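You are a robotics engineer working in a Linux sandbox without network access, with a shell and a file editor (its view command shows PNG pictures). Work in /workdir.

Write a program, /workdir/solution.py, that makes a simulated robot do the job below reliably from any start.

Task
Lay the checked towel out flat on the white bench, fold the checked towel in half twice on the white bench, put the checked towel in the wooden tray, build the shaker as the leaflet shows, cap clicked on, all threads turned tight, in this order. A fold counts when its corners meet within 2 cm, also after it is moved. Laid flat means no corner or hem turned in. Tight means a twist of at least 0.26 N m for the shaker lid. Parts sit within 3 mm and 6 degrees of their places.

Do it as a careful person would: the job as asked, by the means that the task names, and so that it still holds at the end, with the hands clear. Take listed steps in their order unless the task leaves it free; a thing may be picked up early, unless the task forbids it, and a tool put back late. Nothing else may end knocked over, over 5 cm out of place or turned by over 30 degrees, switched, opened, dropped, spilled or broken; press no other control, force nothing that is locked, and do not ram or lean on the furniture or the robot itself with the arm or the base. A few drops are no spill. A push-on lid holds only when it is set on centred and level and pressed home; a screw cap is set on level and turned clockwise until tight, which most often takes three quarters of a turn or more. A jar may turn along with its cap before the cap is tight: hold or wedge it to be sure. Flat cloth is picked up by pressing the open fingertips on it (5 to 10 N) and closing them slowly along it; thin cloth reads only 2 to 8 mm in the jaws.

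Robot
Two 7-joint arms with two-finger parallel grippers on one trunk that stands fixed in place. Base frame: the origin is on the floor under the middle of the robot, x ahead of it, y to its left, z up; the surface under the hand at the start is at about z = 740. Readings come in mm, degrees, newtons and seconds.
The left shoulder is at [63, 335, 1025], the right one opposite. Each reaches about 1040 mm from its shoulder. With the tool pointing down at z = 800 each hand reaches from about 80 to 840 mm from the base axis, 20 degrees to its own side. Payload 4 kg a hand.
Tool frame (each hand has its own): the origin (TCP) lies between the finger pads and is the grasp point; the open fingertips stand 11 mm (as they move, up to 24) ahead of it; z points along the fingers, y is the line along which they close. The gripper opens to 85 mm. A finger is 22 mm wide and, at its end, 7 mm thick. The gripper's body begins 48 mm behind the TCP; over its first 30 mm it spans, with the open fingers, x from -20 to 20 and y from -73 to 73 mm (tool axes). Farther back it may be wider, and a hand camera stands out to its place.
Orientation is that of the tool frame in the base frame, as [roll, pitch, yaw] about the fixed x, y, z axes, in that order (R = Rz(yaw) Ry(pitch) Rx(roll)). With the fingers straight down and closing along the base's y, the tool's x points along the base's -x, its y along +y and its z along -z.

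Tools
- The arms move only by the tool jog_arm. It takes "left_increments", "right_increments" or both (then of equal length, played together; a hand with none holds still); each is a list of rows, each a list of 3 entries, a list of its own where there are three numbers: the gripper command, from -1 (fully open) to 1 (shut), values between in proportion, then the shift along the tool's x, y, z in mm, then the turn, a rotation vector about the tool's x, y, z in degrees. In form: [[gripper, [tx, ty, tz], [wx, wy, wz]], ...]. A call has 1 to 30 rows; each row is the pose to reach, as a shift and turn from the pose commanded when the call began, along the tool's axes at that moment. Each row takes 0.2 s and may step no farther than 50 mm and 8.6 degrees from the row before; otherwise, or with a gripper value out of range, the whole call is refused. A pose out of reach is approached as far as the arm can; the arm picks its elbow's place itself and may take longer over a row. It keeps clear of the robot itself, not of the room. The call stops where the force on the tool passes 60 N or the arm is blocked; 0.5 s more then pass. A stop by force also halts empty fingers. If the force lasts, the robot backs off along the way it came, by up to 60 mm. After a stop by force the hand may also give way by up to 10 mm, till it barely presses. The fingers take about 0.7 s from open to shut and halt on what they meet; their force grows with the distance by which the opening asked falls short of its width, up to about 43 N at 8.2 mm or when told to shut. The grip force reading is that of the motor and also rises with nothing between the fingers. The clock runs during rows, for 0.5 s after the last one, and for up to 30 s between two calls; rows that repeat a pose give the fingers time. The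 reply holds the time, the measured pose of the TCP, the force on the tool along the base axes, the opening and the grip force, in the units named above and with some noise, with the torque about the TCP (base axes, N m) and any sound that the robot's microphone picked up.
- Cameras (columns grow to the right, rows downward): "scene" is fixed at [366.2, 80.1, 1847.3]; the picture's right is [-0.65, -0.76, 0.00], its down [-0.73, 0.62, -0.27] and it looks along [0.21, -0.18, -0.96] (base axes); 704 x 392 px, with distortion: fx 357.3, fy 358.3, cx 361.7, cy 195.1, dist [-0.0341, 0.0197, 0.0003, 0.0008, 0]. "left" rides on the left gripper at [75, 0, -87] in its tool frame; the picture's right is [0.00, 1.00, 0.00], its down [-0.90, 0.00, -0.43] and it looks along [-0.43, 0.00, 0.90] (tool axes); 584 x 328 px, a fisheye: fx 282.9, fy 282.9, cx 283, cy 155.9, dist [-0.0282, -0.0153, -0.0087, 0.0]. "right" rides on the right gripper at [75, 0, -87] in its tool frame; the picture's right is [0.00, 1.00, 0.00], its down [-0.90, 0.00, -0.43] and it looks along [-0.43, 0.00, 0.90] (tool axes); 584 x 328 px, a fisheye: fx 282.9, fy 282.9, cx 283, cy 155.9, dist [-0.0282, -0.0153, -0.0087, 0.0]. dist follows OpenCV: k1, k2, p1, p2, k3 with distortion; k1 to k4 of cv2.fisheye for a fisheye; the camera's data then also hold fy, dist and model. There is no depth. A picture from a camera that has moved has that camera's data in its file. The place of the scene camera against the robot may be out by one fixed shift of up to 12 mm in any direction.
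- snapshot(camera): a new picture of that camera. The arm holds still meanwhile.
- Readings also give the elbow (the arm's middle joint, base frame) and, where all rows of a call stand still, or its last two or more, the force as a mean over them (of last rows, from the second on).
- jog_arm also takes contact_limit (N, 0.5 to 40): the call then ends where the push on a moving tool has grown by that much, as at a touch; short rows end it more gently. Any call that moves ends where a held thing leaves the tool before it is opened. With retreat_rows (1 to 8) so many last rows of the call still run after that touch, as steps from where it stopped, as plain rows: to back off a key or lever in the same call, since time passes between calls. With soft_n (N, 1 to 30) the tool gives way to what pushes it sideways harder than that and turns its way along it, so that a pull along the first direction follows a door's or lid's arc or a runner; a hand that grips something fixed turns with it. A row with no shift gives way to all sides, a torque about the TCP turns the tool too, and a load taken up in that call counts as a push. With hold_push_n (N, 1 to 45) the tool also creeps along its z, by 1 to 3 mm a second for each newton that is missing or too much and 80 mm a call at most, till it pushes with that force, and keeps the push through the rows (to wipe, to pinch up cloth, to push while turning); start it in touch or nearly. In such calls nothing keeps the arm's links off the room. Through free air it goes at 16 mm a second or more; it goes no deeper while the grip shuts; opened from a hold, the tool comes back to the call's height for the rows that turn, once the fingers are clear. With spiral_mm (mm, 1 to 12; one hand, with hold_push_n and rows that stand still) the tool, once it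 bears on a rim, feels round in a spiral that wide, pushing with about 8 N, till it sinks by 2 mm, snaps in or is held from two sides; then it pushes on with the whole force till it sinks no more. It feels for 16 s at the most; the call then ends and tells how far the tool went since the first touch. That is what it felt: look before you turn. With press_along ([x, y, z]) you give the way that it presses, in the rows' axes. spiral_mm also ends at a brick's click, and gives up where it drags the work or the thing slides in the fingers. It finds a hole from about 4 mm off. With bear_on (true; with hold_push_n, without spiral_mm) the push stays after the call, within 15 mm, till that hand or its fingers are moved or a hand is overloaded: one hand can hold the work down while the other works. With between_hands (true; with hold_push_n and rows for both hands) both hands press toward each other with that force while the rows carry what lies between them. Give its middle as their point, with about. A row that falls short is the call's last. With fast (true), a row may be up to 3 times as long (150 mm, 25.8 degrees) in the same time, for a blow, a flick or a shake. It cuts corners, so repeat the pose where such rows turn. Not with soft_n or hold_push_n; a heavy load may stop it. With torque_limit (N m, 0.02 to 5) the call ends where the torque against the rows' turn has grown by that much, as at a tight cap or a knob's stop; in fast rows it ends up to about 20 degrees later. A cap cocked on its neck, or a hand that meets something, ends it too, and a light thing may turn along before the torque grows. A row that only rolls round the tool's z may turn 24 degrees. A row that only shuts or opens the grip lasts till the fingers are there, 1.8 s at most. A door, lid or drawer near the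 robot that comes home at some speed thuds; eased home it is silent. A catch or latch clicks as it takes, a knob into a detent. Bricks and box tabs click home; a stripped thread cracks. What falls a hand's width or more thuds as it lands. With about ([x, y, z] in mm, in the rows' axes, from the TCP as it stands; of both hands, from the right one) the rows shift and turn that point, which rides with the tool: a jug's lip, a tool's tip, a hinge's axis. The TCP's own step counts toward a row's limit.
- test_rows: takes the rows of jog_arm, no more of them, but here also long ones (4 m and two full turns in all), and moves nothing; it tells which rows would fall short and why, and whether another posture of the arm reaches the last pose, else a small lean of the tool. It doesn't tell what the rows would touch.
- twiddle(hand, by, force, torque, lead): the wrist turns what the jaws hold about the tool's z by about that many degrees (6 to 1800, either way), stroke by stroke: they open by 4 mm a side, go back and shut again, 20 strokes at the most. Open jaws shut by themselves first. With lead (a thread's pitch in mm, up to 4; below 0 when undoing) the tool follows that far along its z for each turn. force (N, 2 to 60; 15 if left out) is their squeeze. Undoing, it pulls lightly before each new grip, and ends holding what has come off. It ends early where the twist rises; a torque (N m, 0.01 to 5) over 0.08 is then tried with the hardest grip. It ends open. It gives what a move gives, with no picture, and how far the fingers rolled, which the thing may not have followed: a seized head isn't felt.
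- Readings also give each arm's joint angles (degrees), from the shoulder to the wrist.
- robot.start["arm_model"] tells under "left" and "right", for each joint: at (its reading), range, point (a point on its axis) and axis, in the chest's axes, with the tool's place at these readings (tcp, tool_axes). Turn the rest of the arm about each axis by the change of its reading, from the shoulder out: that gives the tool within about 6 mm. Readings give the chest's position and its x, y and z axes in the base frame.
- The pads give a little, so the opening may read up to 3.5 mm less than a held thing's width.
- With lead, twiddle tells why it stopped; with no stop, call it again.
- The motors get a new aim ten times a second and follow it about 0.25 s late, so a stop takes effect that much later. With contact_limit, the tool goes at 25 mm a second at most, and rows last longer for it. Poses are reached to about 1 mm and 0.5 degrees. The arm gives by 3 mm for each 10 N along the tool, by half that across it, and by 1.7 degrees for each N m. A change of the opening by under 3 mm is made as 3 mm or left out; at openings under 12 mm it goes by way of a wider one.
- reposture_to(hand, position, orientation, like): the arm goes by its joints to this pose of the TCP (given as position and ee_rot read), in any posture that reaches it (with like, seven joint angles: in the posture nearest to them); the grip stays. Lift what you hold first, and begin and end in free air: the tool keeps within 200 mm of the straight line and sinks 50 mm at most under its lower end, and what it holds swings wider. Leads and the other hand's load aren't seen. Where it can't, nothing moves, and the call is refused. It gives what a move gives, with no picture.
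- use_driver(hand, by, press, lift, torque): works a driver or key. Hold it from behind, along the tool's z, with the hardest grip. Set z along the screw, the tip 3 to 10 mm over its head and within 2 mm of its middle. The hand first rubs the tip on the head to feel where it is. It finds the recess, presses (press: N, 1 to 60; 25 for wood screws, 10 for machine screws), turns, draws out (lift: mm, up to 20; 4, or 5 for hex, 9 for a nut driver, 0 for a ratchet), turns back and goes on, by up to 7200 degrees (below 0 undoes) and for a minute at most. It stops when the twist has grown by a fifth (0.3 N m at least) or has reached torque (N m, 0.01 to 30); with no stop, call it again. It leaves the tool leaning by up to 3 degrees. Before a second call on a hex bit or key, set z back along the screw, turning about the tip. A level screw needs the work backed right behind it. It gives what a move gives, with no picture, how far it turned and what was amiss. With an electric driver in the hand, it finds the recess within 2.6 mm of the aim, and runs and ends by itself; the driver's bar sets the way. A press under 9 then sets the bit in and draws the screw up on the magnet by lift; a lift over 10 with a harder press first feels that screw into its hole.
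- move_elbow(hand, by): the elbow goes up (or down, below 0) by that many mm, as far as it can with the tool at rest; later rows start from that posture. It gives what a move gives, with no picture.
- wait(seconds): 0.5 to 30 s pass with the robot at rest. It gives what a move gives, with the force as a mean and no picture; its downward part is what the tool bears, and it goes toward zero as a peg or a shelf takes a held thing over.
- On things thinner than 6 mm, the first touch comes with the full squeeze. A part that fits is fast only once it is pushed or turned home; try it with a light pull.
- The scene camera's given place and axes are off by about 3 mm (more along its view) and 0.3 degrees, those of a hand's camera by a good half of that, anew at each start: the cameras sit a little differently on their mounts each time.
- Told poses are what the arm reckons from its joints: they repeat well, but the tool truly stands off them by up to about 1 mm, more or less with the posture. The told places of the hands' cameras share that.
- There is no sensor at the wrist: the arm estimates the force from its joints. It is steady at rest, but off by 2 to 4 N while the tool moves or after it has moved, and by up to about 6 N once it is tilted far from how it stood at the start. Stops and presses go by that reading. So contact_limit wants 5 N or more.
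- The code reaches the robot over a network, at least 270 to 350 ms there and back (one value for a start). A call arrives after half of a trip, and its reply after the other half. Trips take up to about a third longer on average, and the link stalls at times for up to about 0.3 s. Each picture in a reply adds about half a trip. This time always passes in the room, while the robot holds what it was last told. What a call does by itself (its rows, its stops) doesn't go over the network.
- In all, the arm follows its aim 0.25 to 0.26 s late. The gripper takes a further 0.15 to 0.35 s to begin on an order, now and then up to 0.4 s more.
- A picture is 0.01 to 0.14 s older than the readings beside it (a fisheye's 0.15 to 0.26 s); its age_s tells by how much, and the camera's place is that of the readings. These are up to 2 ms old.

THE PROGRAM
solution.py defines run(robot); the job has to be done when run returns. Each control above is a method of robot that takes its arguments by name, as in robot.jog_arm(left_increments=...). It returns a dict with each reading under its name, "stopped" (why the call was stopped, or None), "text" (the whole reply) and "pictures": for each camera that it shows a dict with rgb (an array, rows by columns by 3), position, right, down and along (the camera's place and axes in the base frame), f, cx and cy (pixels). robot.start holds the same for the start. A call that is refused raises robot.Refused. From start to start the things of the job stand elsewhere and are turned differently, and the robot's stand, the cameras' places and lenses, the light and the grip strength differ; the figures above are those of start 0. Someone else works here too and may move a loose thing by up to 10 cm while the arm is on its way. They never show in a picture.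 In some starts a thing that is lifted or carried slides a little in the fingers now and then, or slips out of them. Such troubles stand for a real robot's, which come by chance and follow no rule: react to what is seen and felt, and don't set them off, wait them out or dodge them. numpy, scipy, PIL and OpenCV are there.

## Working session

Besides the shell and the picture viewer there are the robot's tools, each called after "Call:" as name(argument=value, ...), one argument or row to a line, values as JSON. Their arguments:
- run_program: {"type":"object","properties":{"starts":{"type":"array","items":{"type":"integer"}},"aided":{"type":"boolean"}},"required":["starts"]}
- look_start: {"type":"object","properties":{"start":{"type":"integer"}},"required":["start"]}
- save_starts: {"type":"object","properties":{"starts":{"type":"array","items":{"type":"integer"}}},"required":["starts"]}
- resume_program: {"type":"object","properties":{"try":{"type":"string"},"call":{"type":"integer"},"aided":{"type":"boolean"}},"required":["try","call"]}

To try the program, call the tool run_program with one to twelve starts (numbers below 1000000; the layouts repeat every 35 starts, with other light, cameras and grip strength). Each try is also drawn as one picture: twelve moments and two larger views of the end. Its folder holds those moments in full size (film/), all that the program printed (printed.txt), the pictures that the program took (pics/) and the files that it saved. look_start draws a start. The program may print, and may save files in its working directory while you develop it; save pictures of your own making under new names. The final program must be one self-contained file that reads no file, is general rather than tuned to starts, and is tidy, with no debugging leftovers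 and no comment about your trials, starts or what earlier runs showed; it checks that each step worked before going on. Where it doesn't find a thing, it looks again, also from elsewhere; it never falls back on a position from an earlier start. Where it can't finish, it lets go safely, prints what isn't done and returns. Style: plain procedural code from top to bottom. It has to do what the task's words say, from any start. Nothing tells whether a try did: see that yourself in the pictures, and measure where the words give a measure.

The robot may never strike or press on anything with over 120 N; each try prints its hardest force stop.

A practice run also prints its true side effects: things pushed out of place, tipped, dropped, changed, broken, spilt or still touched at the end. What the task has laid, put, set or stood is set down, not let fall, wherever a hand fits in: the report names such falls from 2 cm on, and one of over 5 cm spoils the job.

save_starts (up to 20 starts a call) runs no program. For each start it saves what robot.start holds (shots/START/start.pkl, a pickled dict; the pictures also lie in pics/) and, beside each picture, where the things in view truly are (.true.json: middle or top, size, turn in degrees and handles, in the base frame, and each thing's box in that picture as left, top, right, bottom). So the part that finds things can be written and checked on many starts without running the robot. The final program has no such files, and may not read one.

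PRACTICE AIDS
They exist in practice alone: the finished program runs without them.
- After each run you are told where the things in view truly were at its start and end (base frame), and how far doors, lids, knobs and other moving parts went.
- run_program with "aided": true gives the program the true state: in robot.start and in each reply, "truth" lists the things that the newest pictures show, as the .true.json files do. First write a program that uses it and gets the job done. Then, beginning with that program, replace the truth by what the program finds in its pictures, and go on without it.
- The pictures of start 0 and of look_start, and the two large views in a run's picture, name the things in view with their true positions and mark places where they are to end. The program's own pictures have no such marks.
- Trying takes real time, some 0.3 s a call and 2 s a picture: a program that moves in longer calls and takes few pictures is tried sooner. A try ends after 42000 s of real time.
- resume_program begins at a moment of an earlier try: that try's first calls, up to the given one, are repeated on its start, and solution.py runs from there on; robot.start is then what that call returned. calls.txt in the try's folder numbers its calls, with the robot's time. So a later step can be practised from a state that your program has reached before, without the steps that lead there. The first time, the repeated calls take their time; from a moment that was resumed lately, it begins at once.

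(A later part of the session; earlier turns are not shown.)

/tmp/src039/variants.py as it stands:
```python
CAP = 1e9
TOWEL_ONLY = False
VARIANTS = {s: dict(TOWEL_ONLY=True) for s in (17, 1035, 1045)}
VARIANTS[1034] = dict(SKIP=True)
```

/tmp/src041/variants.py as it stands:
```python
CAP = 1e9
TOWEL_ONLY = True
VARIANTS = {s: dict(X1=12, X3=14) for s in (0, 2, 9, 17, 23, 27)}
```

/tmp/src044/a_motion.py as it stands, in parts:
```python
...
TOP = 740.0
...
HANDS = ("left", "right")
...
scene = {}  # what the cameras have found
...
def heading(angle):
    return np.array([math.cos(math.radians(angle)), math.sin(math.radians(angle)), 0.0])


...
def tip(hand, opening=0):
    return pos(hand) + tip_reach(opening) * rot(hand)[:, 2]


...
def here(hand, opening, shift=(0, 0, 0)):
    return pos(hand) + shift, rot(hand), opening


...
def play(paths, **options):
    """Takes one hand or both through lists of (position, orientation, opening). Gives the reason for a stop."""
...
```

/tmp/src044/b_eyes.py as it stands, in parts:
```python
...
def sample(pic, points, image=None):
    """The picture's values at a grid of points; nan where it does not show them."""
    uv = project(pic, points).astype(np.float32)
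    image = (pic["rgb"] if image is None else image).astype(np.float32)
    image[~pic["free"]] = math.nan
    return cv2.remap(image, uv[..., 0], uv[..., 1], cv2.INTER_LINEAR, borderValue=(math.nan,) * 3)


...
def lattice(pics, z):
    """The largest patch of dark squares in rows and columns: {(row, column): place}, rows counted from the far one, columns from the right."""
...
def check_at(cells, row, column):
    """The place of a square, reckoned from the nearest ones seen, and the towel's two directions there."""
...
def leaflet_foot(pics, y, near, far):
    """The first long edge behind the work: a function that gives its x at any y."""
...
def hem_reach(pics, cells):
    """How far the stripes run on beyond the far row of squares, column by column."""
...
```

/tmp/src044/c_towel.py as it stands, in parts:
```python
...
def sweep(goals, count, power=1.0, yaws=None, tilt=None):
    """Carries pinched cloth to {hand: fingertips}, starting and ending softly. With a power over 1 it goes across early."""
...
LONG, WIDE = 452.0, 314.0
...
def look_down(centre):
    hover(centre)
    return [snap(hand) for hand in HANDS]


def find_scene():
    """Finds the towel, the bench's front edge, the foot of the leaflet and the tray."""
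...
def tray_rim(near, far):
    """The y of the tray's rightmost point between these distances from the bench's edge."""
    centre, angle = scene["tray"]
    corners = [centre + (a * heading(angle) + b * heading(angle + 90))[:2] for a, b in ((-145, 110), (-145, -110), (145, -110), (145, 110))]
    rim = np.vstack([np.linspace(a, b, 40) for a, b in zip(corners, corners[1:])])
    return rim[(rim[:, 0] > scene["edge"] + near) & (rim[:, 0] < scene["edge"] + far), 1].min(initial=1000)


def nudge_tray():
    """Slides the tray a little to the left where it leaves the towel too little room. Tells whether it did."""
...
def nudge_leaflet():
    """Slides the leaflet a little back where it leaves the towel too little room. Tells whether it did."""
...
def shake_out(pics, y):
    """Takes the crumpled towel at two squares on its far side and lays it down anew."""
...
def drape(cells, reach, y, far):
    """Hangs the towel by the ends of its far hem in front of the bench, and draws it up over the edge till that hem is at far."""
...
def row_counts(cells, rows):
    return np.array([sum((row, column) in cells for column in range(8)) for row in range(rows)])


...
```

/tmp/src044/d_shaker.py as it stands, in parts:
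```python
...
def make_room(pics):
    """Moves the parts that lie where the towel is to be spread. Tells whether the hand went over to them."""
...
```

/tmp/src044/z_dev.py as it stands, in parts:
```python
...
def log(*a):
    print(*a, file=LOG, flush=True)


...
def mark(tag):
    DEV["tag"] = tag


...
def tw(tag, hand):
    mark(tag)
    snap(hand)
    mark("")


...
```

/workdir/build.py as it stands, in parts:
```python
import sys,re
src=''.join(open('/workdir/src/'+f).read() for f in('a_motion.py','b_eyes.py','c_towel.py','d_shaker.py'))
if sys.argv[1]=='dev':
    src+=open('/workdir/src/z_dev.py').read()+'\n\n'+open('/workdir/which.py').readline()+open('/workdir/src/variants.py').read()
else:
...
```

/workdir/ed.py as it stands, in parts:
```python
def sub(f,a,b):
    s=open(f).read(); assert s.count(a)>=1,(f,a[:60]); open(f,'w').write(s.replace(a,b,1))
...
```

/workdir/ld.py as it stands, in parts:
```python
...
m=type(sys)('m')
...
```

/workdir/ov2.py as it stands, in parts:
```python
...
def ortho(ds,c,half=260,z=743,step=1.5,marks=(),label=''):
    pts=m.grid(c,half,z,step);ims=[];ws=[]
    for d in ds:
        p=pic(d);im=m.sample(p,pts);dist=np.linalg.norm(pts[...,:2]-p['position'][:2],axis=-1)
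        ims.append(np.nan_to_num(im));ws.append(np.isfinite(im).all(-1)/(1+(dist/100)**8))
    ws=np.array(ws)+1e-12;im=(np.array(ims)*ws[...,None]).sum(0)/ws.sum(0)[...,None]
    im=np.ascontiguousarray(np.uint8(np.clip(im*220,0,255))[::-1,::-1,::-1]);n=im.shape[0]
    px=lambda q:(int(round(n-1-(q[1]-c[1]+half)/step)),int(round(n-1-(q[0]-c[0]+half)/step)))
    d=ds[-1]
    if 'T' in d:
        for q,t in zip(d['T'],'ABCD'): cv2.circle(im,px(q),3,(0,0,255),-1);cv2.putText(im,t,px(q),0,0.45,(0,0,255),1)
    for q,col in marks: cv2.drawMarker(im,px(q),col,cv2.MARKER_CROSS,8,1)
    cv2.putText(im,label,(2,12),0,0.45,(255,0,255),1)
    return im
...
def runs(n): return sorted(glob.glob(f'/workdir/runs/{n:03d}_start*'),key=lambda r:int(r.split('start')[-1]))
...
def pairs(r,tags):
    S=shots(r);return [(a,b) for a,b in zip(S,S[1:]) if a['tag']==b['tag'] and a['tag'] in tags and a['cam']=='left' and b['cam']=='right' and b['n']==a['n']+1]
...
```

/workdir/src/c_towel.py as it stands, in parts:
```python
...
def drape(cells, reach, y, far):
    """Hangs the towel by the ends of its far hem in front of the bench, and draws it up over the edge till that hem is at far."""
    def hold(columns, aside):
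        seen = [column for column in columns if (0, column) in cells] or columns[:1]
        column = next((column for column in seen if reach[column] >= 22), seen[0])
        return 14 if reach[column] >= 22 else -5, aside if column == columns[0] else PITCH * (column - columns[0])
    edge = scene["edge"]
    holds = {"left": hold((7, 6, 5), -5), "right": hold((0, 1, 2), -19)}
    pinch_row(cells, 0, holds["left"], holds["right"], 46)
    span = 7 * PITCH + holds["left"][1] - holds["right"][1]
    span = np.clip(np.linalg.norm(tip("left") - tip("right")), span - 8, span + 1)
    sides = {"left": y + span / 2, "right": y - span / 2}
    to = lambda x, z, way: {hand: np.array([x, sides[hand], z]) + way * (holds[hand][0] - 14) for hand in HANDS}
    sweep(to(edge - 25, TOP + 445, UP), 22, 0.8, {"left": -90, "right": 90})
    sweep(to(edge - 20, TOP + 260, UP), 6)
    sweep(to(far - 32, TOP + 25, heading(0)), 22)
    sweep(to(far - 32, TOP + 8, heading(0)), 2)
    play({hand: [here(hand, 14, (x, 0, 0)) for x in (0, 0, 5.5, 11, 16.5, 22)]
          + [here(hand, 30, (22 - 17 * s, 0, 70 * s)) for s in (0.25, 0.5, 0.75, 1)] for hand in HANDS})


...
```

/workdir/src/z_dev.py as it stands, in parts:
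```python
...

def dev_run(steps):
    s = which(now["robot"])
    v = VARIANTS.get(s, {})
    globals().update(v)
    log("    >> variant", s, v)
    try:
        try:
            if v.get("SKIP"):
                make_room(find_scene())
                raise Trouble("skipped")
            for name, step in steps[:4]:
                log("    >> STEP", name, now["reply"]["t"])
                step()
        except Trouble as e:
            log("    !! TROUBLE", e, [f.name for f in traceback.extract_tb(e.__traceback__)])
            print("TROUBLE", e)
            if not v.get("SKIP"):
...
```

```bash
cd /workdir; cat ed.py build.py src/variants.py; cp -r src /tmp/src044b
python3 - <<'E'
import sys;sys.path.insert(0,'/workdir')
from ed import *
sub(C,'''    sweep(to(far - 32, TOP + 25, heading(0)), 22)
''','''    if REL: return release_trial(to, far)  #dev
    sweep(to(far - 32, TOP + 25, heading(0)), 22)
''')
sub(Z,'''def dev_run(steps):
''','''REL = None
RELS = [(0, 8, 14, 22, 8), (30, 10, 14, 22, 10), (0, 22, 34, 0, 22), (30, 20, 24, 26, 12), (0, 18, 20, 26, 5), (45, 14, 20, 26, 14)]


def release_trial(to, far):
    tilt, z0, g, wipe, z1 = REL
    log("    >> REL", REL, round(far))
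    sweep(to(far - 40, TOP + max(25, z0 + 8), heading(0)), 22, tilt=(0, -tilt, 0))
    sweep(to(far - 40, TOP + z0, heading(0)), 2)
    log("    >> tips", tip("left").round(1), tip("right").round(1))
    tw("r shut", "right")
    play({hand: [here(hand, g)] * 2 for hand in HANDS})
    tw("r open", "right")
    if wipe:
        play({hand: [here(hand, g, (wipe * s, 0, (z1 - z0) * s)) for s in (0.25, 0.5, 0.75, 1)] for hand in HANDS})
        tw("r wiped", "right")
    play({hand: [here(hand, max(g, 30), (-17 * s, 0, 70 * s)) for s in (0.25, 0.5, 0.75, 1)] for hand in HANDS})


def release_trials(first):
    global REL
    pics = find_scene()
    if make_room(pics) | nudge_tray() | nudge_leaflet():
        pics = look_down(scene["middle"])
        scene["foot"] = leaflet_foot(pics, scene["middle"][1], scene["edge"] + 385, scene["edge"] + 560)
        log("    >> foot", [round(scene["foot"](scene["middle"][1] + y)) for y in (-156, 156)])
    y = min(scene["middle"][1] + 8, tray_rim(-50, LONG + 13) - WIDE / 2 - 12)
    far = min(scene["foot"](y - WIDE / 2) + 2, scene["foot"](y + WIDE / 2) + 2, scene["edge"] + LONG + 13)
    mark("l1")
    shake_out(pics, y)
    for k in range(NREL + 1):
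        pics = look_down((scene["edge"] + 215, y))
        cells = lattice(pics, TOP + 2.5)
        reach = hem_reach(pics, cells)
        log("    >> rows", row_counts(cells, 11), reach)
        if k == NREL or (reach < 15).sum() > 2:
            return
        REL = RELS[(first + k) % len(RELS)]
        drape(cells, reach, y, far)
        mark("flat")


def dev_run(steps):
''')
sub(Z,'''            if v.get("SKIP"):
''','''            if NREL:
                return release_trials(s)
            if v.get("SKIP"):
''')
open('/workdir/src/variants.py','a').write('NREL = 4\n')
E
python3 build.py dev; python3 /tmp/names.py | grep -v unused
```

```text
def sub(f,a,b):
    s=open(f).read(); assert s.count(a)>=1,(f,a[:60]); open(f,'w').write(s.replace(a,b,1))
def between(f,a,b,new):
    s=open(f).read(); i=s.index(a); j=s.index(b,i); open(f,'w').write(s[:i]+new+s[j:])
A='/workdir/src/a_motion.py';C='/workdir/src/c_towel.py';B='/workdir/src/b_eyes.py';D='/workdir/src/d_shaker.py';Z='/workdir/src/z_dev.py'
import sys,re
src=''.join(open('/workdir/src/'+f).read() for f in('a_motion.py','b_eyes.py','c_towel.py','d_shaker.py'))
if sys.argv[1]=='dev':
    src+=open('/workdir/src/z_dev.py').read()+'\n\n'+open('/workdir/which.py').readline()+open('/workdir/src/variants.py').read()
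else:
    src=''.join(l for l in src.splitlines(True) if not l.rstrip().endswith('#dev'))
open(sys.argv[2] if len(sys.argv)>2 else '/workdir/solution.py','w').write(src)
CAP = 1e9
TOWEL_ONLY = False
VARIANTS = {}
UNDEF cap_trial CAPS
1952 lines, longest 5734
```

Call:
run_program(
  starts=[0,1,2,9,14,17,20,21,22,23,27,28],
  aided=true,
)

```text
start 0: the program ran to its end; ended at 258 s after 106 calls; force stops 0; side effects: none; picture: runs/045_start0/film.png
truly, at the start (base frame, mm): checked towel middle [554.0, -120.0, 743.0], its own corners [[347.0, 43.0, 744.0], [586.0, -129.0, 743.0], [723.0, -298.0, 741.0], [488.0, -103.0, 742.0]], 57% lying open; white bench top [680.0, 210.0, 740.0], turned -90.0 degrees; linen tray top [576.0, 215.0, 746.0], turned -75.0 degrees; shaker bottle middle [656.0, -438.0, 823.0], turned -16.0 degrees; wire mixing ball middle [441.0, -326.0, 768.0], turned -88.0 degrees; strainer middle [531.0, -323.0, 767.0], turned -88.0 degrees; carry ring middle [533.0, -407.0, 752.0], turned -88.0 degrees; shaker lid middle [409.0, -460.0, 764.0], turned -154.0 degrees; spout cap middle [663.0, -356.0, 758.0], turned 114.0 degrees; grey draining board middle [533.0, -365.0, 746.0], turned -88.0 degrees; wooden tray middle [576.0, 215.0, 752.0], turned -75.0 degrees
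truly, at the end (base frame, mm): checked towel middle [542.0, -81.0, 741.0], its own corners [[756.0, 80.0, 759.0], [780.0, -220.0, 741.0], [323.0, -244.0, 741.0], [313.0, 71.0, 734.0]], 100% lying open; white bench top [680.0, 210.0, 740.0], turned -90.0 degrees; linen tray top [569.0, 240.0, 746.0], turned -75.0 degrees; shaker bottle middle [656.0, -438.0, 823.0], turned -16.0 degrees; wire mixing ball middle [441.0, -326.0, 768.0], turned -88.0 degrees; strainer middle [531.0, -323.0, 767.0], turned -88.0 degrees; carry ring middle [533.0, -407.0, 752.0], turned -88.0 degrees; shaker lid middle [409.0, -460.0, 764.0], turned -154.0 degrees; spout cap middle [663.0, -356.0, 758.0], turned 114.0 degrees; grey draining board middle [533.0, -365.0, 746.0], turned -88.0 degrees; wooden tray middle [569.0, 240.0, 752.0], turned -75.0 degrees; shaker leaflet middle [898.0, -165.0, 873.0], turned -95.0 degrees

start 1: the program ran to its end; ended at 682 s after 227 calls; force stops 0; side effects: none; picture: runs/045_start1/film.png
truly, at the start (base frame, mm): checked towel middle [604.0, -120.0, 743.0], its own corners [[397.0, 43.0, 744.0], [636.0, -129.0, 743.0], [773.0, -298.0, 741.0], [538.0, -103.0, 742.0]], 57% lying open; white bench top [730.0, 210.0, 740.0], turned -90.0 degrees; linen tray top [607.0, 223.0, 746.0], turned -98.0 degrees; shaker bottle middle [650.0, -398.0, 823.0], turned -90.0 degrees; wire mixing ball middle [470.0, -318.0, 768.0], turned -90.0 degrees; strainer middle [560.0, -318.0, 767.0], turned -90.0 degrees; carry ring middle [558.0, -402.0, 752.0], turned -90.0 degrees; shaker lid middle [446.0, -442.0, 765.0], turned -126.0 degrees; spout cap middle [748.0, -433.0, 750.0], turned 161.0 degrees; grey draining board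 middle [560.0, -360.0, 746.0], turned -90.0 degrees
truly, at the end (base frame, mm): checked towel middle [609.0, 257.0, 783.0], its own corners [[588.0, 306.0, 747.0], [573.0, 261.0, 747.0], [524.0, 190.0, 747.0], [585.0, 301.0, 747.0]], 16% lying open; white bench top [730.0, 210.0, 740.0], turned -90.0 degrees; linen tray top [607.0, 223.0, 746.0], turned -98.0 degrees; shaker bottle middle [580.0, -102.0, 815.0], turned -90.0 degrees; wire mixing ball middle [581.0, -103.0, 764.0], turned -92.0 degrees; strainer middle [581.0, -103.0, 887.0], turned -92.0 degrees; carry ring middle [594.0, -103.0, 868.0], turned -91.0 degrees; shaker lid middle [580.0, -102.0, 893.0], turned -133.0 degrees; spout cap middle [580.0, -102.0, 906.0], turned 161.0 degrees; wooden tray middle [607.0, 223.0, 752.0], turned -98.0 degrees; grey draining board middle [560.0, -360.0, 746.0], turned -90.0 degrees; shaker leaflet middle [938.0, -220.0, 873.0], turned -84.0 degrees; pink t-shirt middle [571.0, 483.0, 773.0], its own corners (two of the hem, then the upper outer ends) [[566.0, 485.0, 768.0], [570.0, 457.0, 741.0], [589.0, 532.0, 741.0], [615.0, 384.0, 741.0]], the middle of its top edge [643.0, 473.0, 742.0], 18% lying open
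TROUBLE the towel slipped out of the fingers

start 2: the program ran to its end; ended at 669 s after 240 calls; force stops 0; side effects: none; picture: runs/045_start2/film.png
truly, at the start (base frame, mm): checked towel middle [604.0, -220.0, 743.0], its own corners [[397.0, -57.0, 744.0], [636.0, -229.0, 743.0], [773.0, -398.0, 741.0], [538.0, -203.0, 742.0]], 57% lying open; white bench top [730.0, 110.0, 740.0], turned -90.0 degrees; linen tray top [698.0, 138.0, 746.0], turned -99.0 degrees; shaker bottle middle [668.0, -516.0, 823.0], turned -124.0 degrees; wire mixing ball middle [470.0, -418.0, 768.0], turned -90.0 degrees; strainer middle [560.0, -418.0, 767.0], turned -90.0 degrees; carry ring middle [558.0, -502.0, 752.0], turned -90.0 degrees; shaker lid middle [427.0, -483.0, 767.0], turned -173.0 degrees; spout cap middle [472.0, -562.0, 750.0], turned -161.0 degrees; wooden tray middle [698.0, 138.0, 752.0], turned -99.0 degrees; grey draining board middle [560.0, -460.0, 746.0], turned -90.0 degrees
truly, at the end (base frame, mm): checked towel middle [698.0, 176.0, 779.0], its own corners [[685.0, 244.0, 765.0], [739.0, 174.0, 747.0], [613.0, 145.0, 747.0], [657.0, 185.0, 755.0]], 15% lying open; white bench top [730.0, 110.0, 740.0], turned -90.0 degrees; linen tray top [698.0, 138.0, 746.0], turned -99.0 degrees; shaker bottle middle [582.0, -200.0, 815.0], turned -129.0 degrees; wire mixing ball middle [585.0, -205.0, 764.0], turned -94.0 degrees; strainer middle [582.0, -200.0, 887.0], turned -95.0 degrees; carry ring middle [595.0, -201.0, 868.0], turned -93.0 degrees; shaker lid middle [582.0, -200.0, 893.0], turned -179.0 degrees; spout cap middle [582.0, -200.0, 906.0], turned -159.0 degrees; wooden tray middle [698.0, 138.0, 752.0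], turned -99.0 degrees; grey draining board middle [560.0, -459.0, 746.0], turned -90.0 degrees; shaker leaflet middle [943.0, -322.0, 873.0], turned -91.0 degrees; pink t-shirt middle [571.0, 383.0, 773.0], its own corners (two of the hem, then the upper outer ends) [[566.0, 385.0, 768.0], [570.0, 357.0, 741.0], [589.0, 432.0, 741.0], [615.0, 284.0, 741.0]], the middle of its top edge [643.0, 373.0, 742.0], 18% lying open
TROUBLE the fingers did not catch the towel

start 9: the program ran to its end; ended at 264 s after 108 calls; force stops 0; side effects: none; picture: runs/045_start9/film.png
truly, at the start (base frame, mm): checked towel middle [504.0, -220.0, 743.0], its own corners [[297.0, -57.0, 744.0], [536.0, -229.0, 743.0], [673.0, -398.0, 741.0], [438.0, -203.0, 742.0]], 57% lying open; white bench top [630.0, 110.0, 740.0], turned -90.0 degrees; linen tray top [483.0, 143.0, 746.0], turned -94.0 degrees; shaker bottle middle [601.0, -507.0, 823.0], turned 33.0 degrees; wire mixing ball middle [379.0, -415.0, 768.0], turned -90.0 degrees; strainer middle [469.0, -415.0, 767.0], turned -90.0 degrees; carry ring middle [468.0, -499.0, 752.0], turned -90.0 degrees; shaker lid middle [371.0, -499.0, 767.0], turned -90.0 degrees; spout cap middle [554.0, -415.0, 758.0], turned -90.0 degrees; wooden tray middle [483.0, 143.0, 752.0], turned -94.0 degrees; grey draining board middle [469.0, -457.0, 746.0], turned -90.0 degrees; shaker leaflet middle [805.0, -263.0, 873.0], turned -89.0 degrees
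truly, at the end (base frame, mm): checked towel middle [480.0, -196.0, 740.0], its own corners [[709.0, -38.0, 741.0], [711.0, -345.0, 741.0], [259.0, -352.0, 728.0], [264.0, -38.0, 724.0]], 100% lying open; white bench top [630.0, 110.0, 740.0], turned -90.0 degrees; linen tray top [483.0, 143.0, 746.0], turned -94.0 degrees; shaker bottle middle [601.0, -507.0, 823.0], turned 33.0 degrees; wire mixing ball middle [379.0, -415.0, 768.0], turned -90.0 degrees; strainer middle [469.0, -415.0, 767.0], turned -90.0 degrees; carry ring middle [468.0, -499.0, 752.0], turned -90.0 degrees; shaker lid middle [371.0, -499.0, 767.0], turned -90.0 degrees; spout cap middle [554.0, -415.0, 758.0], turned -90.0 degrees; grey draining board middle [469.0, -457.0, 746.0], turned -90.0 degrees; wooden tray middle [483.0, 143.0, 752.0], turned -94.0 degrees; shaker leaflet middle [829.0, -265.0, 873.0], turned -88.0 degrees

start 14: the program ran to its end; ended at 199 s after 85 calls; force stops 0; side effects: none; picture: runs/045_start14/film.png
truly, at the start (base frame, mm): checked towel middle [504.0, -120.0, 743.0], its own corners [[297.0, 43.0, 744.0], [536.0, -129.0, 743.0], [673.0, -298.0, 741.0], [438.0, -103.0, 742.0]], 57% lying open; white bench top [630.0, 210.0, 740.0], turned -90.0 degrees; linen tray top [490.0, 222.0, 746.0], turned -84.0 degrees; shaker bottle middle [681.0, -453.0, 815.0], turned 141.0 degrees; wire mixing ball middle [370.0, -318.0, 768.0], turned -90.0 degrees; strainer middle [460.0, -318.0, 767.0], turned -90.0 degrees; carry ring middle [693.0, -360.0, 744.0], turned 85.0 degrees; shaker lid middle [309.0, -379.0, 764.0], turned -1.0 degrees; spout cap middle [363.0, -466.0, 750.0], turned 48.0 degrees; wooden tray middle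 [490.0, 222.0, 752.0], turned -84.0 degrees; grey draining board middle [460.0, -360.0, 746.0], turned -90.0 degrees
truly, at the end (base frame, mm): checked towel middle [514.0, -93.0, 741.0], its own corners [[748.0, 65.0, 744.0], [746.0, -240.0, 741.0], [288.0, -250.0, 741.0], [289.0, 66.0, 741.0]], 100% lying open; white bench top [630.0, 210.0, 740.0], turned -90.0 degrees; linen tray top [490.0, 222.0, 746.0], turned -84.0 degrees; shaker bottle middle [681.0, -453.0, 815.0], turned 141.0 degrees; wire mixing ball middle [370.0, -318.0, 768.0], turned -90.0 degrees; strainer middle [460.0, -318.0, 767.0], turned -90.0 degrees; carry ring middle [693.0, -360.0, 744.0], turned 85.0 degrees; shaker lid middle [309.0, -379.0, 764.0], turned -1.0 degrees; spout cap middle [363.0, -466.0, 750.0], turned 48.0 degrees; grey draining board middle [460.0, -360.0, 746.0], turned -90.0 degrees; wooden tray middle [490.0, 222.0, 752.0], turned -84.0 degrees; shaker leaflet middle [861.0, -235.0, 873.0], turned -88.0 degrees

start 17: the program ran to its end; ended at 247 s after 102 calls; force stops 0; side effects: none; picture: runs/045_start17/film.png
truly, at the start (base frame, mm): checked towel middle [454.0, -220.0, 743.0], its own corners [[247.0, -57.0, 744.0], [486.0, -229.0, 743.0], [623.0, -398.0, 741.0], [388.0, -203.0, 742.0]], 57% lying open; white bench top [580.0, 110.0, 740.0], turned -90.0 degrees; linen tray top [469.0, 131.0, 746.0], turned -78.0 degrees; shaker bottle middle [495.0, -505.0, 823.0], turned -90.0 degrees; wire mixing ball middle [315.0, -424.0, 768.0], turned -90.0 degrees; strainer middle [596.0, -502.0, 759.0], turned -90.0 degrees; carry ring middle [404.0, -509.0, 752.0], turned -90.0 degrees; shaker lid middle [307.0, -508.0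, 767.0], turned -90.0 degrees; spout cap middle [628.0, -424.0, 750.0], turned -145.0 degrees; grey draining board middle [405.0, -467.0, 746.0], turned -90.0 degrees; wooden tray middle [469.0, 131.0, 752.0], turned -78.0 degrees
truly, at the end (base frame, mm): checked towel middle [439.0, -197.0, 742.0], its own corners [[666.0, -41.0, 743.0], [617.0, -347.0, 741.0], [215.0, -353.0, 739.0], [217.0, -38.0, 735.0]], 97% lying open; white bench top [580.0, 110.0, 740.0], turned -90.0 degrees; linen tray top [469.0, 131.0, 746.0], turned -78.0 degrees; shaker bottle middle [495.0, -505.0, 823.0], turned -90.0 degrees; wire mixing ball middle [315.0, -424.0, 768.0], turned -90.0 degrees; strainer middle [596.0, -502.0, 759.0], turned -90.0 degrees; carry ring middle [404.0, -509.0, 752.0], turned -90.0 degrees; shaker lid middle [307.0, -508.0, 767.0], turned -90.0 degrees; spout cap middle [628.0, -424.0, 750.0], turned -145.0 degrees; grey draining board middle [405.0, -467.0, 746.0], turned -90.0 degrees; wooden tray middle [469.0, 131.0, 752.0], turned -78.0 degrees; shaker leaflet middle [785.0, -276.0, 873.0], turned -92.0 degrees

start 20: the program ran to its end; ended at 231 s after 97 calls; force stops 0; side effects: none; picture: runs/045_start20/film.png
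truly, at the start (base frame, mm): checked towel middle [454.0, -170.0, 743.0], its own corners [[247.0, -7.0, 744.0], [486.0, -179.0, 743.0], [623.0, -348.0, 741.0], [388.0, -153.0, 742.0]], 57% lying open; white bench top [580.0, 160.0, 740.0], turned -90.0 degrees; linen tray top [465.0, 153.0, 746.0], turned -93.0 degrees; shaker bottle middle [637.0, -453.0, 815.0], turned 126.0 degrees; wire mixing ball middle [359.0, -403.0, 767.0], turned -75.0 degrees; strainer middle [398.0, -375.0, 767.0], turned -94.0 degrees; carry ring middle [390.0, -458.0, 752.0], turned -94.0 degrees; shaker lid middle [245.0, -492.0, 763.0], turned 131.0 degrees; spout cap middle [268.0, -394.0, 758.0], turned 14.0 degrees; grey draining board middle [395.0, -416.0, 746.0], turned -94.0 degrees; wooden tray middle [465.0, 153.0, 752.0], turned -93.0 degrees; shaker leaflet middle [762.0, -171.0, 873.0], turned -93.0 degrees
truly, at the end (base frame, mm): checked towel middle [435.0, -152.0, 740.0], its own corners [[667.0, 9.0, 744.0], [670.0, -298.0, 741.0], [214.0, -309.0, 729.0], [216.0, 5.0, 726.0]], 100% lying open; white bench top [580.0, 160.0, 740.0], turned -90.0 degrees; linen tray top [465.0, 153.0, 746.0], turned -93.0 degrees; shaker bottle middle [633.0, -461.0, 815.0], turned 142.0 degrees; wire mixing ball middle [359.0, -403.0, 767.0], turned -75.0 degrees; strainer middle [398.0, -375.0, 767.0], turned -94.0 degrees; carry ring middle [390.0, -458.0, 752.0], turned -94.0 degrees; shaker lid middle [245.0, -492.0, 763.0], turned 131.0 degrees; spout cap middle [268.0, -394.0, 758.0], turned 14.0 degrees; grey draining board middle [395.0, -416.0, 746.0], turned -94.0 degrees; wooden tray middle [465.0, 153.0, 752.0], turned -93.0 degrees; shaker leaflet middle [776.0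, -169.0, 873.0], turned -91.0 degrees

start 21: the program ran to its end; ended at 308 s after 115 calls; force stops 0; side effects: none; picture: runs/045_start21/film.png
truly, at the start (base frame, mm): checked towel middle [554.0, -170.0, 743.0], its own corners [[347.0, -7.0, 744.0], [586.0, -179.0, 743.0], [723.0, -348.0, 741.0], [488.0, -153.0, 742.0]], 57% lying open; white bench top [680.0, 160.0, 740.0], turned -90.0 degrees; linen tray top [576.0, 113.0, 746.0], turned -93.0 degrees; shaker bottle middle [696.0, -445.0, 815.0], turned -160.0 degrees; wire mixing ball middle [454.0, -475.0, 767.0], turned 165.0 degrees; strainer middle [489.0, -384.0, 767.0], turned -89.0 degrees; carry ring middle [381.0, -471.0, 752.0], turned -3.0 degrees; shaker lid middle [591.0, -458.0, 767.0], turned -96.0 degrees; spout cap middle [518.0, -518.0, 754.0], turned -173.0 degrees; grey draining board middle [490.0, -426.0, 746.0], turned -89.0 degrees; wooden tray middle [576.0, 113.0, 752.0], turned -93.0 degrees
truly, at the end (base frame, mm): checked towel middle [543.0, -145.0, 741.0], its own corners [[772.0, 18.0, 746.0], [773.0, -293.0, 742.0], [319.0, -304.0, 741.0], [316.0, 12.0, 738.0]], 100% lying open; white bench top [680.0, 160.0, 740.0], turned -90.0 degrees; linen tray top [579.0, 153.0, 746.0], turned -93.0 degrees; shaker bottle middle [696.0, -445.0, 815.0], turned -160.0 degrees; wire mixing ball middle [454.0, -475.0, 767.0], turned 165.0 degrees; strainer middle [489.0, -384.0, 767.0], turned -89.0 degrees; carry ring middle [381.0, -471.0, 752.0], turned -3.0 degrees; shaker lid middle [591.0, -458.0, 767.0], turned -96.0 degrees; spout cap middle [518.0, -518.0, 754.0], turned -173.0 degrees; wooden tray middle [579.0, 153.0, 752.0],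 turned -93.0 degrees; grey draining board middle [490.0, -426.0, 746.0], turned -89.0 degrees; shaker leaflet middle [891.0, -268.0, 873.0], turned -97.0 degrees

start 22: the program ran to its end; ended at 560 s after 200 calls; force stops 0; side effects: none; picture: runs/045_start22/film.png
truly, at the start (base frame, mm): checked towel middle [562.0, -138.0, 743.0], its own corners [[353.0, 22.0, 744.0], [594.0, -147.0, 743.0], [734.0, -314.0, 741.0], [496.0, -122.0, 742.0]], 58% lying open; white bench top [680.0, 160.0, 740.0], turned -90.0 degrees; linen tray top [575.0, 164.0, 746.0], turned -91.0 degrees; shaker bottle middle [600.0, -448.0, 823.0], turned -90.0 degrees; wire mixing ball middle [420.0, -368.0, 768.0], turned -90.0 degrees; strainer middle [705.0, -407.0, 759.0], turned 55.0 degrees; carry ring middle [508.0, -452.0, 752.0], turned -90.0 degrees; shaker lid middle [389.0, -451.0, 767.0], turned -157.0 degrees; spout cap middle [474.0, -383.0, 758.0], turned -126.0 degrees; grey draining board middle [510.0, -410.0, 746.0], turned -90.0 degrees
truly, at the end (base frame, mm): checked towel middle [582.0, 199.0, 774.0], its own corners [[544.0, 290.0, 747.0], [610.0, 176.0, 747.0], [551.0, 201.0, 747.0], [536.0, 242.0, 747.0]], 17% lying open; white bench top [680.0, 160.0, 740.0], turned -90.0 degrees; linen tray top [576.0, 186.0, 746.0], turned -91.0 degrees; shaker bottle middle [579.0, -118.0, 815.0], turned -91.0 degrees; wire mixing ball middle [586.0, -119.0, 764.0], turned -91.0 degrees; carry ring middle [593.0, -116.0, 868.0], turned -80.0 degrees; shaker lid middle [579.0, -118.0, 893.0], turned -160.0 degrees; spout cap middle [579.0, -118.0, 906.0], turned -125.0 degrees; wooden tray middle [576.0, 186.0, 752.0], turned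 -91.0 degrees; grey draining board middle [510.0, -410.0, 746.0], turned -90.0 degrees; shaker leaflet middle [916.0, -253.0, 873.0], turned -90.0 degrees; pink t-shirt middle [521.0, 433.0, 773.0], its own corners (two of the hem, then the upper outer ends) [[516.0, 435.0, 768.0], [520.0, 407.0, 741.0], [539.0, 482.0, 741.0], [565.0, 334.0, 741.0]], the middle of its top edge [593.0, 423.0, 742.0], 18% lying open
TROUBLE the fingers did not catch the towel

start 23: the program ran to its end; ended at 552 s after 205 calls; force stops 0; side effects: none; picture: runs/045_start23/film.png
truly, at the start (base frame, mm): checked towel middle [554.0, -220.0, 743.0], its own corners [[347.0, -57.0, 744.0], [586.0, -229.0, 743.0], [723.0, -398.0, 741.0], [488.0, -203.0, 742.0]], 57% lying open; white bench top [680.0, 110.0, 740.0], turned -90.0 degrees; linen tray top [622.0, 133.0, 746.0], turned -85.0 degrees; shaker bottle middle [633.0, -518.0, 823.0], turned -33.0 degrees; wire mixing ball middle [420.0, -418.0, 768.0], turned -90.0 degrees; strainer middle [510.0, -418.0, 767.0], turned -90.0 degrees; carry ring middle [529.0, -534.0, 752.0], turned -139.0 degrees; shaker lid middle [416.0, -530.0, 767.0], turned -168.0 degrees; spout cap middle [348.0, -431.0, 750.0], turned -140.0 degrees; grey draining board middle [510.0, -460.0, 746.0], turned -90.0 degrees; wooden tray middle [622.0, 133.0, 752.0], turned -85.0 degrees
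truly, at the end (base frame, mm): checked towel middle [618.0, 154.0, 777.0], its own corners [[578.0, 237.0, 779.0], [661.0, 134.0, 747.0], [594.0, 152.0, 747.0], [557.0, 206.0, 747.0]], 17% lying open; white bench top [680.0, 110.0, 740.0], turned -90.0 degrees; linen tray top [622.0, 133.0, 746.0], turned -85.0 degrees; shaker bottle middle [581.0, -198.0, 815.0], turned -42.0 degrees; wire mixing ball middle [586.0, -201.0, 764.0], turned -87.0 degrees; strainer middle [581.0, -198.0, 887.0], turned -96.0 degrees; carry ring middle [592.0, -207.0, 868.0], turned -129.0 degrees; shaker lid middle [581.0, -198.0, 893.0], turned -178.0 degrees; spout cap middle [581.0, -198.0, 906.0], turned -141.0 degrees; wooden tray middle [622.0, 133.0, 752.0], turned -85.0 degrees; grey draining board middle [510.0, -460.0, 746.0], turned -90.0 degrees; shaker leaflet middle [910.0, -329.0, 873.0], turned -91.0 degrees; pink t-shirt middle [521.0, 383.0, 773.0], its own corners (two of the hem, then the upper outer ends) [[516.0, 385.0, 768.0], [520.0, 357.0, 741.0], [539.0, 432.0, 741.0], [565.0, 284.0, 741.0]], the middle of its top edge [593.0, 373.0, 742.0], 18% lying open
TROUBLE the fingers did not catch the towel

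start 27: the program ran to its end; ended at 596 s after 215 calls; force stops 0; side effects: none; picture: runs/045_start27/film.png
truly, at the start (base frame, mm): checked towel middle [604.0, -70.0, 743.0], its own corners [[397.0, 93.0, 744.0], [636.0, -79.0, 743.0], [773.0, -248.0, 741.0], [538.0, -53.0, 742.0]], 57% lying open; white bench top [730.0, 260.0, 740.0], turned -90.0 degrees; linen tray top [641.0, 288.0, 746.0], turned -82.0 degrees; shaker bottle middle [646.0, -349.0, 823.0], turned -88.0 degrees; wire mixing ball middle [464.0, -275.0, 768.0], turned -88.0 degrees; strainer middle [554.0, -272.0, 767.0], turned -88.0 degrees; carry ring middle [555.0, -356.0, 752.0], turned -88.0 degrees; shaker lid middle [404.0, -348.0, 764.0], turned 65.0 degrees; spout cap middle [828.0, -358.0, 750.0], turned -16.0 degrees; grey draining board middle [555.0, -314.0, 746.0], turned -88.0 degrees; wooden tray middle [641.0, 288.0, 752.0], turned -82.0 degrees
truly, at the end (base frame, mm): checked towel middle [641.0, 318.0, 773.0], its own corners [[616.0, 405.0, 766.0], [669.0, 282.0, 747.0], [601.0, 334.0, 747.0], [601.0, 373.0, 747.0]], 20% lying open; white bench top [730.0, 260.0, 740.0], turned -90.0 degrees; linen tray top [641.0, 288.0, 746.0], turned -82.0 degrees; shaker bottle middle [580.0, -52.0, 815.0], turned -89.0 degrees; wire mixing ball middle [575.0, -52.0, 764.0], turned -91.0 degrees; strainer middle [580.0, -52.0, 887.0], turned -98.0 degrees; carry ring middle [593.0, -50.0, 868.0], turned -83.0 degrees; shaker lid middle [580.0, -52.0, 893.0], turned 62.0 degrees; spout cap middle [580.0, -52.0, 906.0], turned -16.0 degrees; wooden tray middle [641.0, 288.0, 752.0], turned -82.0 degrees; grey draining board middle [555.0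, -315.0, 746.0], turned -88.0 degrees; shaker leaflet middle [948.0, -87.0, 873.0], turned -92.0 degrees; pink t-shirt middle [571.0, 533.0, 773.0], its own corners (two of the hem, then the upper outer ends) [[566.0, 535.0, 768.0], [570.0, 507.0, 741.0], [589.0, 582.0, 741.0], [615.0, 434.0, 741.0]], the middle of its top edge [643.0, 523.0, 742.0], 18% lying open
TROUBLE the fingers did not catch the towel

start 28: the program ran to its end; ended at 238 s after 88 calls; force stops 0; side effects: none; picture: runs/045_start28/film.png
truly, at the start (base frame, mm): checked towel middle [554.0, -170.0, 743.0], its own corners [[347.0, -7.0, 744.0], [586.0, -179.0, 743.0], [723.0, -348.0, 741.0], [488.0, -153.0, 742.0]], 57% lying open; white bench top [680.0, 160.0, 740.0], turned -90.0 degrees; linen tray top [634.0, 162.0, 746.0], turned -85.0 degrees; shaker bottle middle [642.0, -491.0, 823.0], turned -156.0 degrees; wire mixing ball middle [436.0, -371.0, 768.0], turned -93.0 degrees; strainer middle [525.0, -376.0, 767.0], turned -93.0 degrees; carry ring middle [534.0, -471.0, 752.0], turned -151.0 degrees; shaker lid middle [423.0, -454.0, 767.0], turned -93.0 degrees; spout cap middle [635.0, -402.0, 758.0], turned -159.0 degrees; grey draining board middle [523.0, -418.0, 746.0], turned -93.0 degrees
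truly, at the end (base frame, mm): checked towel middle [543.0, -178.0, 741.0], its own corners [[771.0, -17.0, 745.0], [772.0, -325.0, 741.0], [319.0, -335.0, 740.0], [316.0, -21.0, 738.0]], 100% lying open; white bench top [680.0, 160.0, 740.0], turned -90.0 degrees; linen tray top [634.0, 162.0, 746.0], turned -85.0 degrees; shaker bottle middle [642.0, -491.0, 823.0], turned -156.0 degrees; wire mixing ball middle [436.0, -371.0, 768.0], turned -93.0 degrees; strainer middle [525.0, -376.0, 767.0], turned -93.0 degrees; carry ring middle [534.0, -471.0, 752.0], turned -151.0 degrees; shaker lid middle [423.0, -454.0, 767.0], turned -93.0 degrees; spout cap middle [635.0, -402.0, 758.0], turned -159.0 degrees; grey draining board middle [523.0, -418.0, 746.0], turned -93.0 degrees; wooden tray middle [634.0, 162.0, 752.0], turned -85.0 degrees; shaker leaflet middle [887.0, -196.0, 873.0], turned -93.0 degrees
```

```bash
cd /workdir; cat > /tmp/p2.py <<'E'
import sys,re,glob,ast,numpy as np
rows=[]
for n in sys.argv[1].split(','):
  for d in sorted(glob.glob(f'/workdir/runs/{n}_*'),key=lambda r:int(r.split('start')[-1])):
    L=open(d+'/log.txt').read().split('\n');cur=None;k0=0
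    for l in L:
        k=re.search(r'>> REL (\(.*\)) (\d+)',l)
        if k: cur=dict(s=d.split('start')[-1],rel=k[1],far=int(k[2]),k=k0,st=[]);k0+=1
        if cur is None: continue
        k=re.search(r'>> tips \[(.*?)\] \[(.*?)\]',l)
        if k: cur['tips']=np.array([k[1].split(),k[2].split()],float)
        k=re.match(r'\s+TW (.*?) (\d+) (\[\[.*\]\]) (\S+) (\S+)',l)
        if k and 'tips' in cur:
            T=np.array(ast.literal_eval(k[3]),float);cur['T']=T;cur['top']=float(k[5])-740
            if not cur['st'] or cur['st'][-1][0]!=k[1]: cur['st'].append((k[1],[(T[i,0]-cur['tips'][i,0],T[i,2]-740) for i in (0,1)]))
        k=re.search(r'>> rows \[(.*?)\] (.*)',l)
        if k and 'T' in cur:
            T=cur['T']
            rows.append((cur['rel'],f"{cur['s']:>2} #{cur['k']} "+' | '.join(' '.join(f'{s[1][i][0]:3.0f},{s[1][i][1]:<2.0f}' for s in cur['st']) for i in (0,1))+f" | AD {np.linalg.norm(T[0]-T[3]):.0f} BC {np.linalg.norm(T[1]-T[2]):.0f} top {cur['top']:.0f} "+' '.join(k[2].strip('[]').split())));cur=None
last=None
for rel,t in sorted(rows,key=lambda r:r[0]):
    if rel!=last: print(rel);last=rel
    print('  ',t)
E
python3 /tmp/p2.py 045
```

```text
(0, 18, 20, 26, 5)
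    9 #1   0,19  35,1   37,1   37,1  |   0,18  35,1   36,1   36,1  | AD 447 BC 452 top 6 32 34 36 34 34 36 34 32
   14 #2  -0,19  11,15  35,4   35,6  |   0,18  24,7   38,1   38,1  | AD 456 BC 455 top 9 30 34 36 34 34 36 32 32
   20 #2  -0,23   7,26  35,3   35,3  |   0,17  24,10  40,1   40,1  | AD 446 BC 453 top 7 32 34 34 32 34 36 32 32
   21 #1  -1,23   8,27  34,4   34,4  |   0,17  39,1   40,1   40,1  | AD 454 BC 457 top 7 30 36 38 36 32 34 32 32
   22 #0   1,17  38,1   39,1   39,1  |   1,17  22,11  40,1   40,1  | AD 458 BC 456 top 7 30 34 34 34 34 36 34 34
   28 #0  -1,18  14,12  34,1   34,2  |   1,19  22,7   39,1   39,1  | AD 451 BC 455 top 8 30 32 34 32 36 36 32 24
(0, 22, 34, 0, 22)
    0 #2 -19,1  -14,1  -14,1  |   0,22  43,1   43,1  | AD 419 BC 456 top 26 30 32 32 34 34 8 24 8
    1 #1   1,20  38,1   38,1  |   0,20  37,1   37,1  | AD 447 BC 447 top 7 30 32 34 32 32 30 32 30
    2 #0   2,20  40,1   40,1  |   1,22  43,1   43,1  | AD 457 BC 458 top 6 30 32 34 32 36 8 32 32
   14 #0   0,23  37,1   37,1  |   0,22  44,1   44,1  | AD 455 BC 458 top 8 32 34 34 34 34 8 30 30
   17 #3   1,21  34,3   34,3  |   2,2    4,1    4,1  | AD 449 BC 402 top 38 8 8 10 10 10 8 14 20
   20 #0   1,23  34,4   34,4  |  -0,20  41,1   41,1  | AD 443 BC 453 top 10 32 34 36 34 34 8 30 22
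(0, 8, 14, 22, 8)
    0 #0  -1,10   7,5   25,1   34,6  |   0,8    6,7   37,2   37,2  | AD 441 BC 454 top 18 28 32 32 30 30 10 14 18
    9 #3  -0,8    6,5   36,1   35,1  |   0,8    6,8   36,1   36,1  | AD 445 BC 452 top 10 28 34 36 34 34 36 32 26
   17 #1   1,8    6,6   38,1   38,1  |   1,8    7,9   21,1   29,2  | AD 455 BC 437 top 21 18 30 36 34 32 34 30 32
   21 #3   0,9    6,8   36,6   36,6  |   0,7    6,7   36,2   36,2  | AD 456 BC 454 top 11 28 36 36 36 32 34 32 24
   28 #2  -0,7    6,8   33,4   39,6  |  13,1   19,1   45,1   45,1  | AD 454 BC 447 top 14 14 32 34 32 34 34 28 28
(30, 10, 14, 22, 10)
    0 #1  -0,13   8,10  32,6   46,9  |   0,10  10,6   33,3   46,3  | AD 436 BC 454 top 21 26 30 32 32 32 30 18 8
    1 #0   0,12  13,8   39,1   39,1  |  -0,10  12,7   42,1   42,1  | AD 447 BC 451 top 8 32 32 34 34 34 8 30 30
   17 #2   2,10  13,4   47,1   47,1  |  30,12  38,1   46,1   48,1  | AD 456 BC 451 top 19 14 14 18 24 32 34 32 30
   28 #3   1,9    8,13  41,4   40,5  |  26,10  36,1   40,1   40,1  | AD 455 BC 453 top 12 26 28 34 26 34 38 36 32
(30, 20, 24, 26, 12)
    0 #3  22,1  -22,21  13,20  17,19 |   1,19  42,1   43,1   42,1  | AD 444 BC 458 top 19 30 32 32 34 34 32 26 16
    1 #2   0,21  42,1   42,1   42,1  |  10,17  39,1   39,1   39,1  | AD 451 BC 446 top 5 30 32 34 32 34 30 32 30
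    2 #1   2,19  42,1   42,1   42,1  |  18,10  37,3   39,3   39,3  | AD 459 BC 452 top 9 26 32 34 32 34 36 28 30
    9 #0   0,21  41,1   42,1   41,1  |   1,20  41,1   41,1   41,1  | AD 447 BC 453 top 7 32 34 34 34 34 36 32 32
   14 #1  -2,21  14,29  42,1   41,3  |  -0,20  41,1   41,1   41,1  | AD 458 BC 459 top 5 32 34 34 34 32 36 34 32
   20 #1  -2,24   6,32  40,2   40,3  |  -1,20  44,1   44,1   44,1  | AD 448 BC 455 top 8 32 34 34 32 34 36 32 32
   21 #0   0,21   6,30  38,1   38,2  |   0,21  42,1   42,1   42,1  | AD 456 BC 459 top 6 32 36 36 36 32 34 34 32
   27 #0   0,21  37,3   39,1   39,1  |  -0,22  40,2   42,1   40,1  | AD 455 BC 456 top 7 32 36 38 36 32 34 32 30
(45, 14, 20, 26, 14)
    9 #2  -1,15  43,1   48,1   48,1  |   0,14  42,1   42,1   42,1  | AD 455 BC 454 top 7 32 34 34 34 34 30 34 32
   14 #3  -5,18   9,22  46,3   45,4  |   0,15  42,1   42,1   42,1  | AD 459 BC 458 top 5 32 34 34 34 34 36 32 34
   17 #0   1,15  45,1   45,1   45,1  |   0,15  43,1   43,1   43,1  | AD 458 BC 458 top 5 32 34 36 32 34 36 32 32
   20 #3  -1,16  38,6   43,1   43,4  |   0,14  44,1   45,1   45,1  | AD 451 BC 456 top 7 32 34 34 32 34 36 32 32
   21 #2  -4,17  38,12  42,9   41,9  |   1,14  42,1   44,1   43,1  | AD 456 BC 459 top 9 32 36 36 36 32 28 32 34
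   23 #0   0,14  38,5   48,2   47,3  |  -3,18  40,6   48,6   48,6  | AD 459 BC 454 top 13 28 30 32 30 36 38 32 34
   28 #1  -1,16  37,11  41,4   40,7  |   0,14  44,1   44,1   44,1  | AD 456 BC 458 top 7 32 34 34 32 34 36 34 34
```

```bash
cd /workdir
cat > /tmp/p3.py <<'E'
import sys;sys.path.insert(0,'/workdir')
from ov2 import *
from multiprocessing import Pool
def reach2(pics,cells):
    reach=[]
    for column in range(8):
        p,u,w=m.check_at(cells,0,column)
        points=np.array([[np.r_[p+u*k+w*s,743] for s in range(-16,17,2)] for k in range(10,48,2)])
        pic=max(pics,key=lambda q:(np.isfinite(m.sample(q,points)).sum(),-np.linalg.norm(q["position"][:2]-p)))
        grey=m.sample(pic,points).mean(-1)
        sides=grey[:,-3:].mean(1) if column<7 else grey[:,:3].mean(1)
        ended=grey[:,5:12].min(1)>0.8*np.minimum(sides,grey[:,:3].mean(1))
        reach.append(8+2*np.argmax(np.r_[ended[:-2]&ended[2:],True]))
    return np.array(reach)
def f(r):
    out=[]
    for P in pairs(r,['flat']):
        if 'T' not in P[0]: continue
        pics=[pic(d) for d in P];cells=m.lattice(pics,742.5)
        if not cells: continue
        T=P[0]['T'];a=m.hem_reach(pics,cells);b=reach2(pics,cells)
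        out.append((b.min(),f"{r.split('/')[-1].replace('_start',':'):9}{P[0]['n']:4} AD {np.linalg.norm(T[0]-T[3]):.0f} BC {np.linalg.norm(T[1]-T[2]):.0f} z {T[0,2]-740:2.0f},{T[1,2]-740:2.0f} top {P[0]['top']-740:2.0f} "+' '.join(map(str,b))+('   old '+' '.join(map(str,a)) if (a!=b).any() and a.min()<20 else '')))
    return out
R=[r for n in (39,40,41,43,44,45) for r in runs(n)]
with Pool(8) as p: O=sorted(sum(p.map(f,R),[]))
for b,t in O:
    if b<=24: print(t)
print(len(O))
E
python3 /tmp/p3.py
```

```text
040:1030   50 AD 375 BC 411 z  1,20 top 25 8 8 8 8 8 8 8 8
044:1102   43 AD 456 BC 425 z  1, 1 top 19 16 8 12 14 32 38 36 30
044:1102   67 AD 445 BC 402 z  3, 9 top 32 8 8 10 10 16 16 14 18
045:0      68 AD 436 BC 454 z  9, 3 top 21 26 30 32 32 32 30 18 8
045:0      88 AD 419 BC 456 z  1, 1 top 26 30 32 32 34 34 36 24 8   old 30 32 32 34 34 8 24 8
045:17    101 AD 449 BC 402 z  3, 1 top 38 8 8 10 10 10 18 14 20   old 8 8 10 10 10 8 14 20
041:9      47 AD 445 BC 447 z 12, 1 top 17 26 32 34 32 32 32 14 16
044:1088   60 AD 442 BC 455 z  6, 1 top 19 22 18 14 20 34 36 22 26
044:1094   50 AD 452 BC 433 z  7, 1 top 19 14 22 32 32 36 38 30 20
045:0      51 AD 441 BC 454 z  6, 2 top 18 28 32 32 30 30 24 14 18   old 28 32 32 30 30 10 14 18
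045:17     84 AD 456 BC 451 z  1, 1 top 19 14 14 18 24 32 34 32 30
040:1015   37 AD 434 BC 454 z  1, 1 top 19 28 34 34 32 32 24 16 18   old 28 34 34 32 32 8 16 18
040:1037   49 AD 458 BC 447 z  1, 1 top 14 16 36 34 32 36 36 32 30   old 16 36 34 32 36 8 32 30
043:1055   50 AD 456 BC 438 z  1, 1 top 17 16 34 36 36 32 34 30 28
044:1107   46 AD 458 BC 449 z  1,17 top 20 34 18 18 16 18 36 30 32   old 26 18 18 16 8 36 30 32
045:0     105 AD 444 BC 458 z 19, 1 top 19 30 32 32 34 34 32 26 16
039:1045   60 AD 452 BC 454 z  7, 3 top 12 30 32 34 30 34 38 18 24
041:23     30 AD 455 BC 437 z  1, 1 top 19 18 30 32 34 36 38 30 26
043:1062   44 AD 453 BC 436 z  8, 1 top 19 18 32 36 34 34 36 30 32
044:1087   45 AD 450 BC 445 z  9, 1 top 15 26 34 36 34 34 22 18 18   old 26 28 36 34 34 8 18 18
045:17     67 AD 455 BC 437 z  1, 2 top 21 18 30 36 34 32 34 30 32
039:1025   53 AD 452 BC 450 z 10, 1 top 10 30 30 32 32 36 38 30 20
041:28     28 AD 454 BC 434 z  9, 3 top 18 20 30 32 30 34 36 28 22
043:1056   54 AD 456 BC 449 z  1, 1 top 13 20 34 36 36 34 36 28 30
043:1076   50 AD 455 BC 450 z  1, 1 top 13 20 32 34 40 34 38 24 28
041:20     40 AD 455 BC 454 z  7, 1 top 10 30 34 36 34 34 36 30 22   old 30 34 36 34 34 8 30 22
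044:1119   29 AD 454 BC 456 z  7, 2 top  9 30 32 34 32 34 36 32 22
045:28     70 AD 454 BC 447 z  6, 1 top 14 22 32 34 32 34 34 28 28   old 14 32 34 32 34 34 28 28
040:1043   32 AD 457 BC 447 z  1, 1 top 13 28 32 34 34 32 36 30 24
040:1047   40 AD 453 BC 451 z 10, 4 top 13 28 30 32 30 36 38 30 24
041:17     43 AD 454 BC 450 z  1, 2 top 12 24 32 36 32 32 34 28 28
041:21     50 AD 455 BC 454 z  1, 2 top 11 24 36 36 34 32 34 30 30   old 24 8 36 34 32 34 30 30
043:1054   42 AD 456 BC 452 z  1, 1 top 10 24 34 36 36 30 32 28 28
043:1083   41 AD 457 BC 450 z  1, 3 top 14 24 34 36 34 32 36 30 32
100
```

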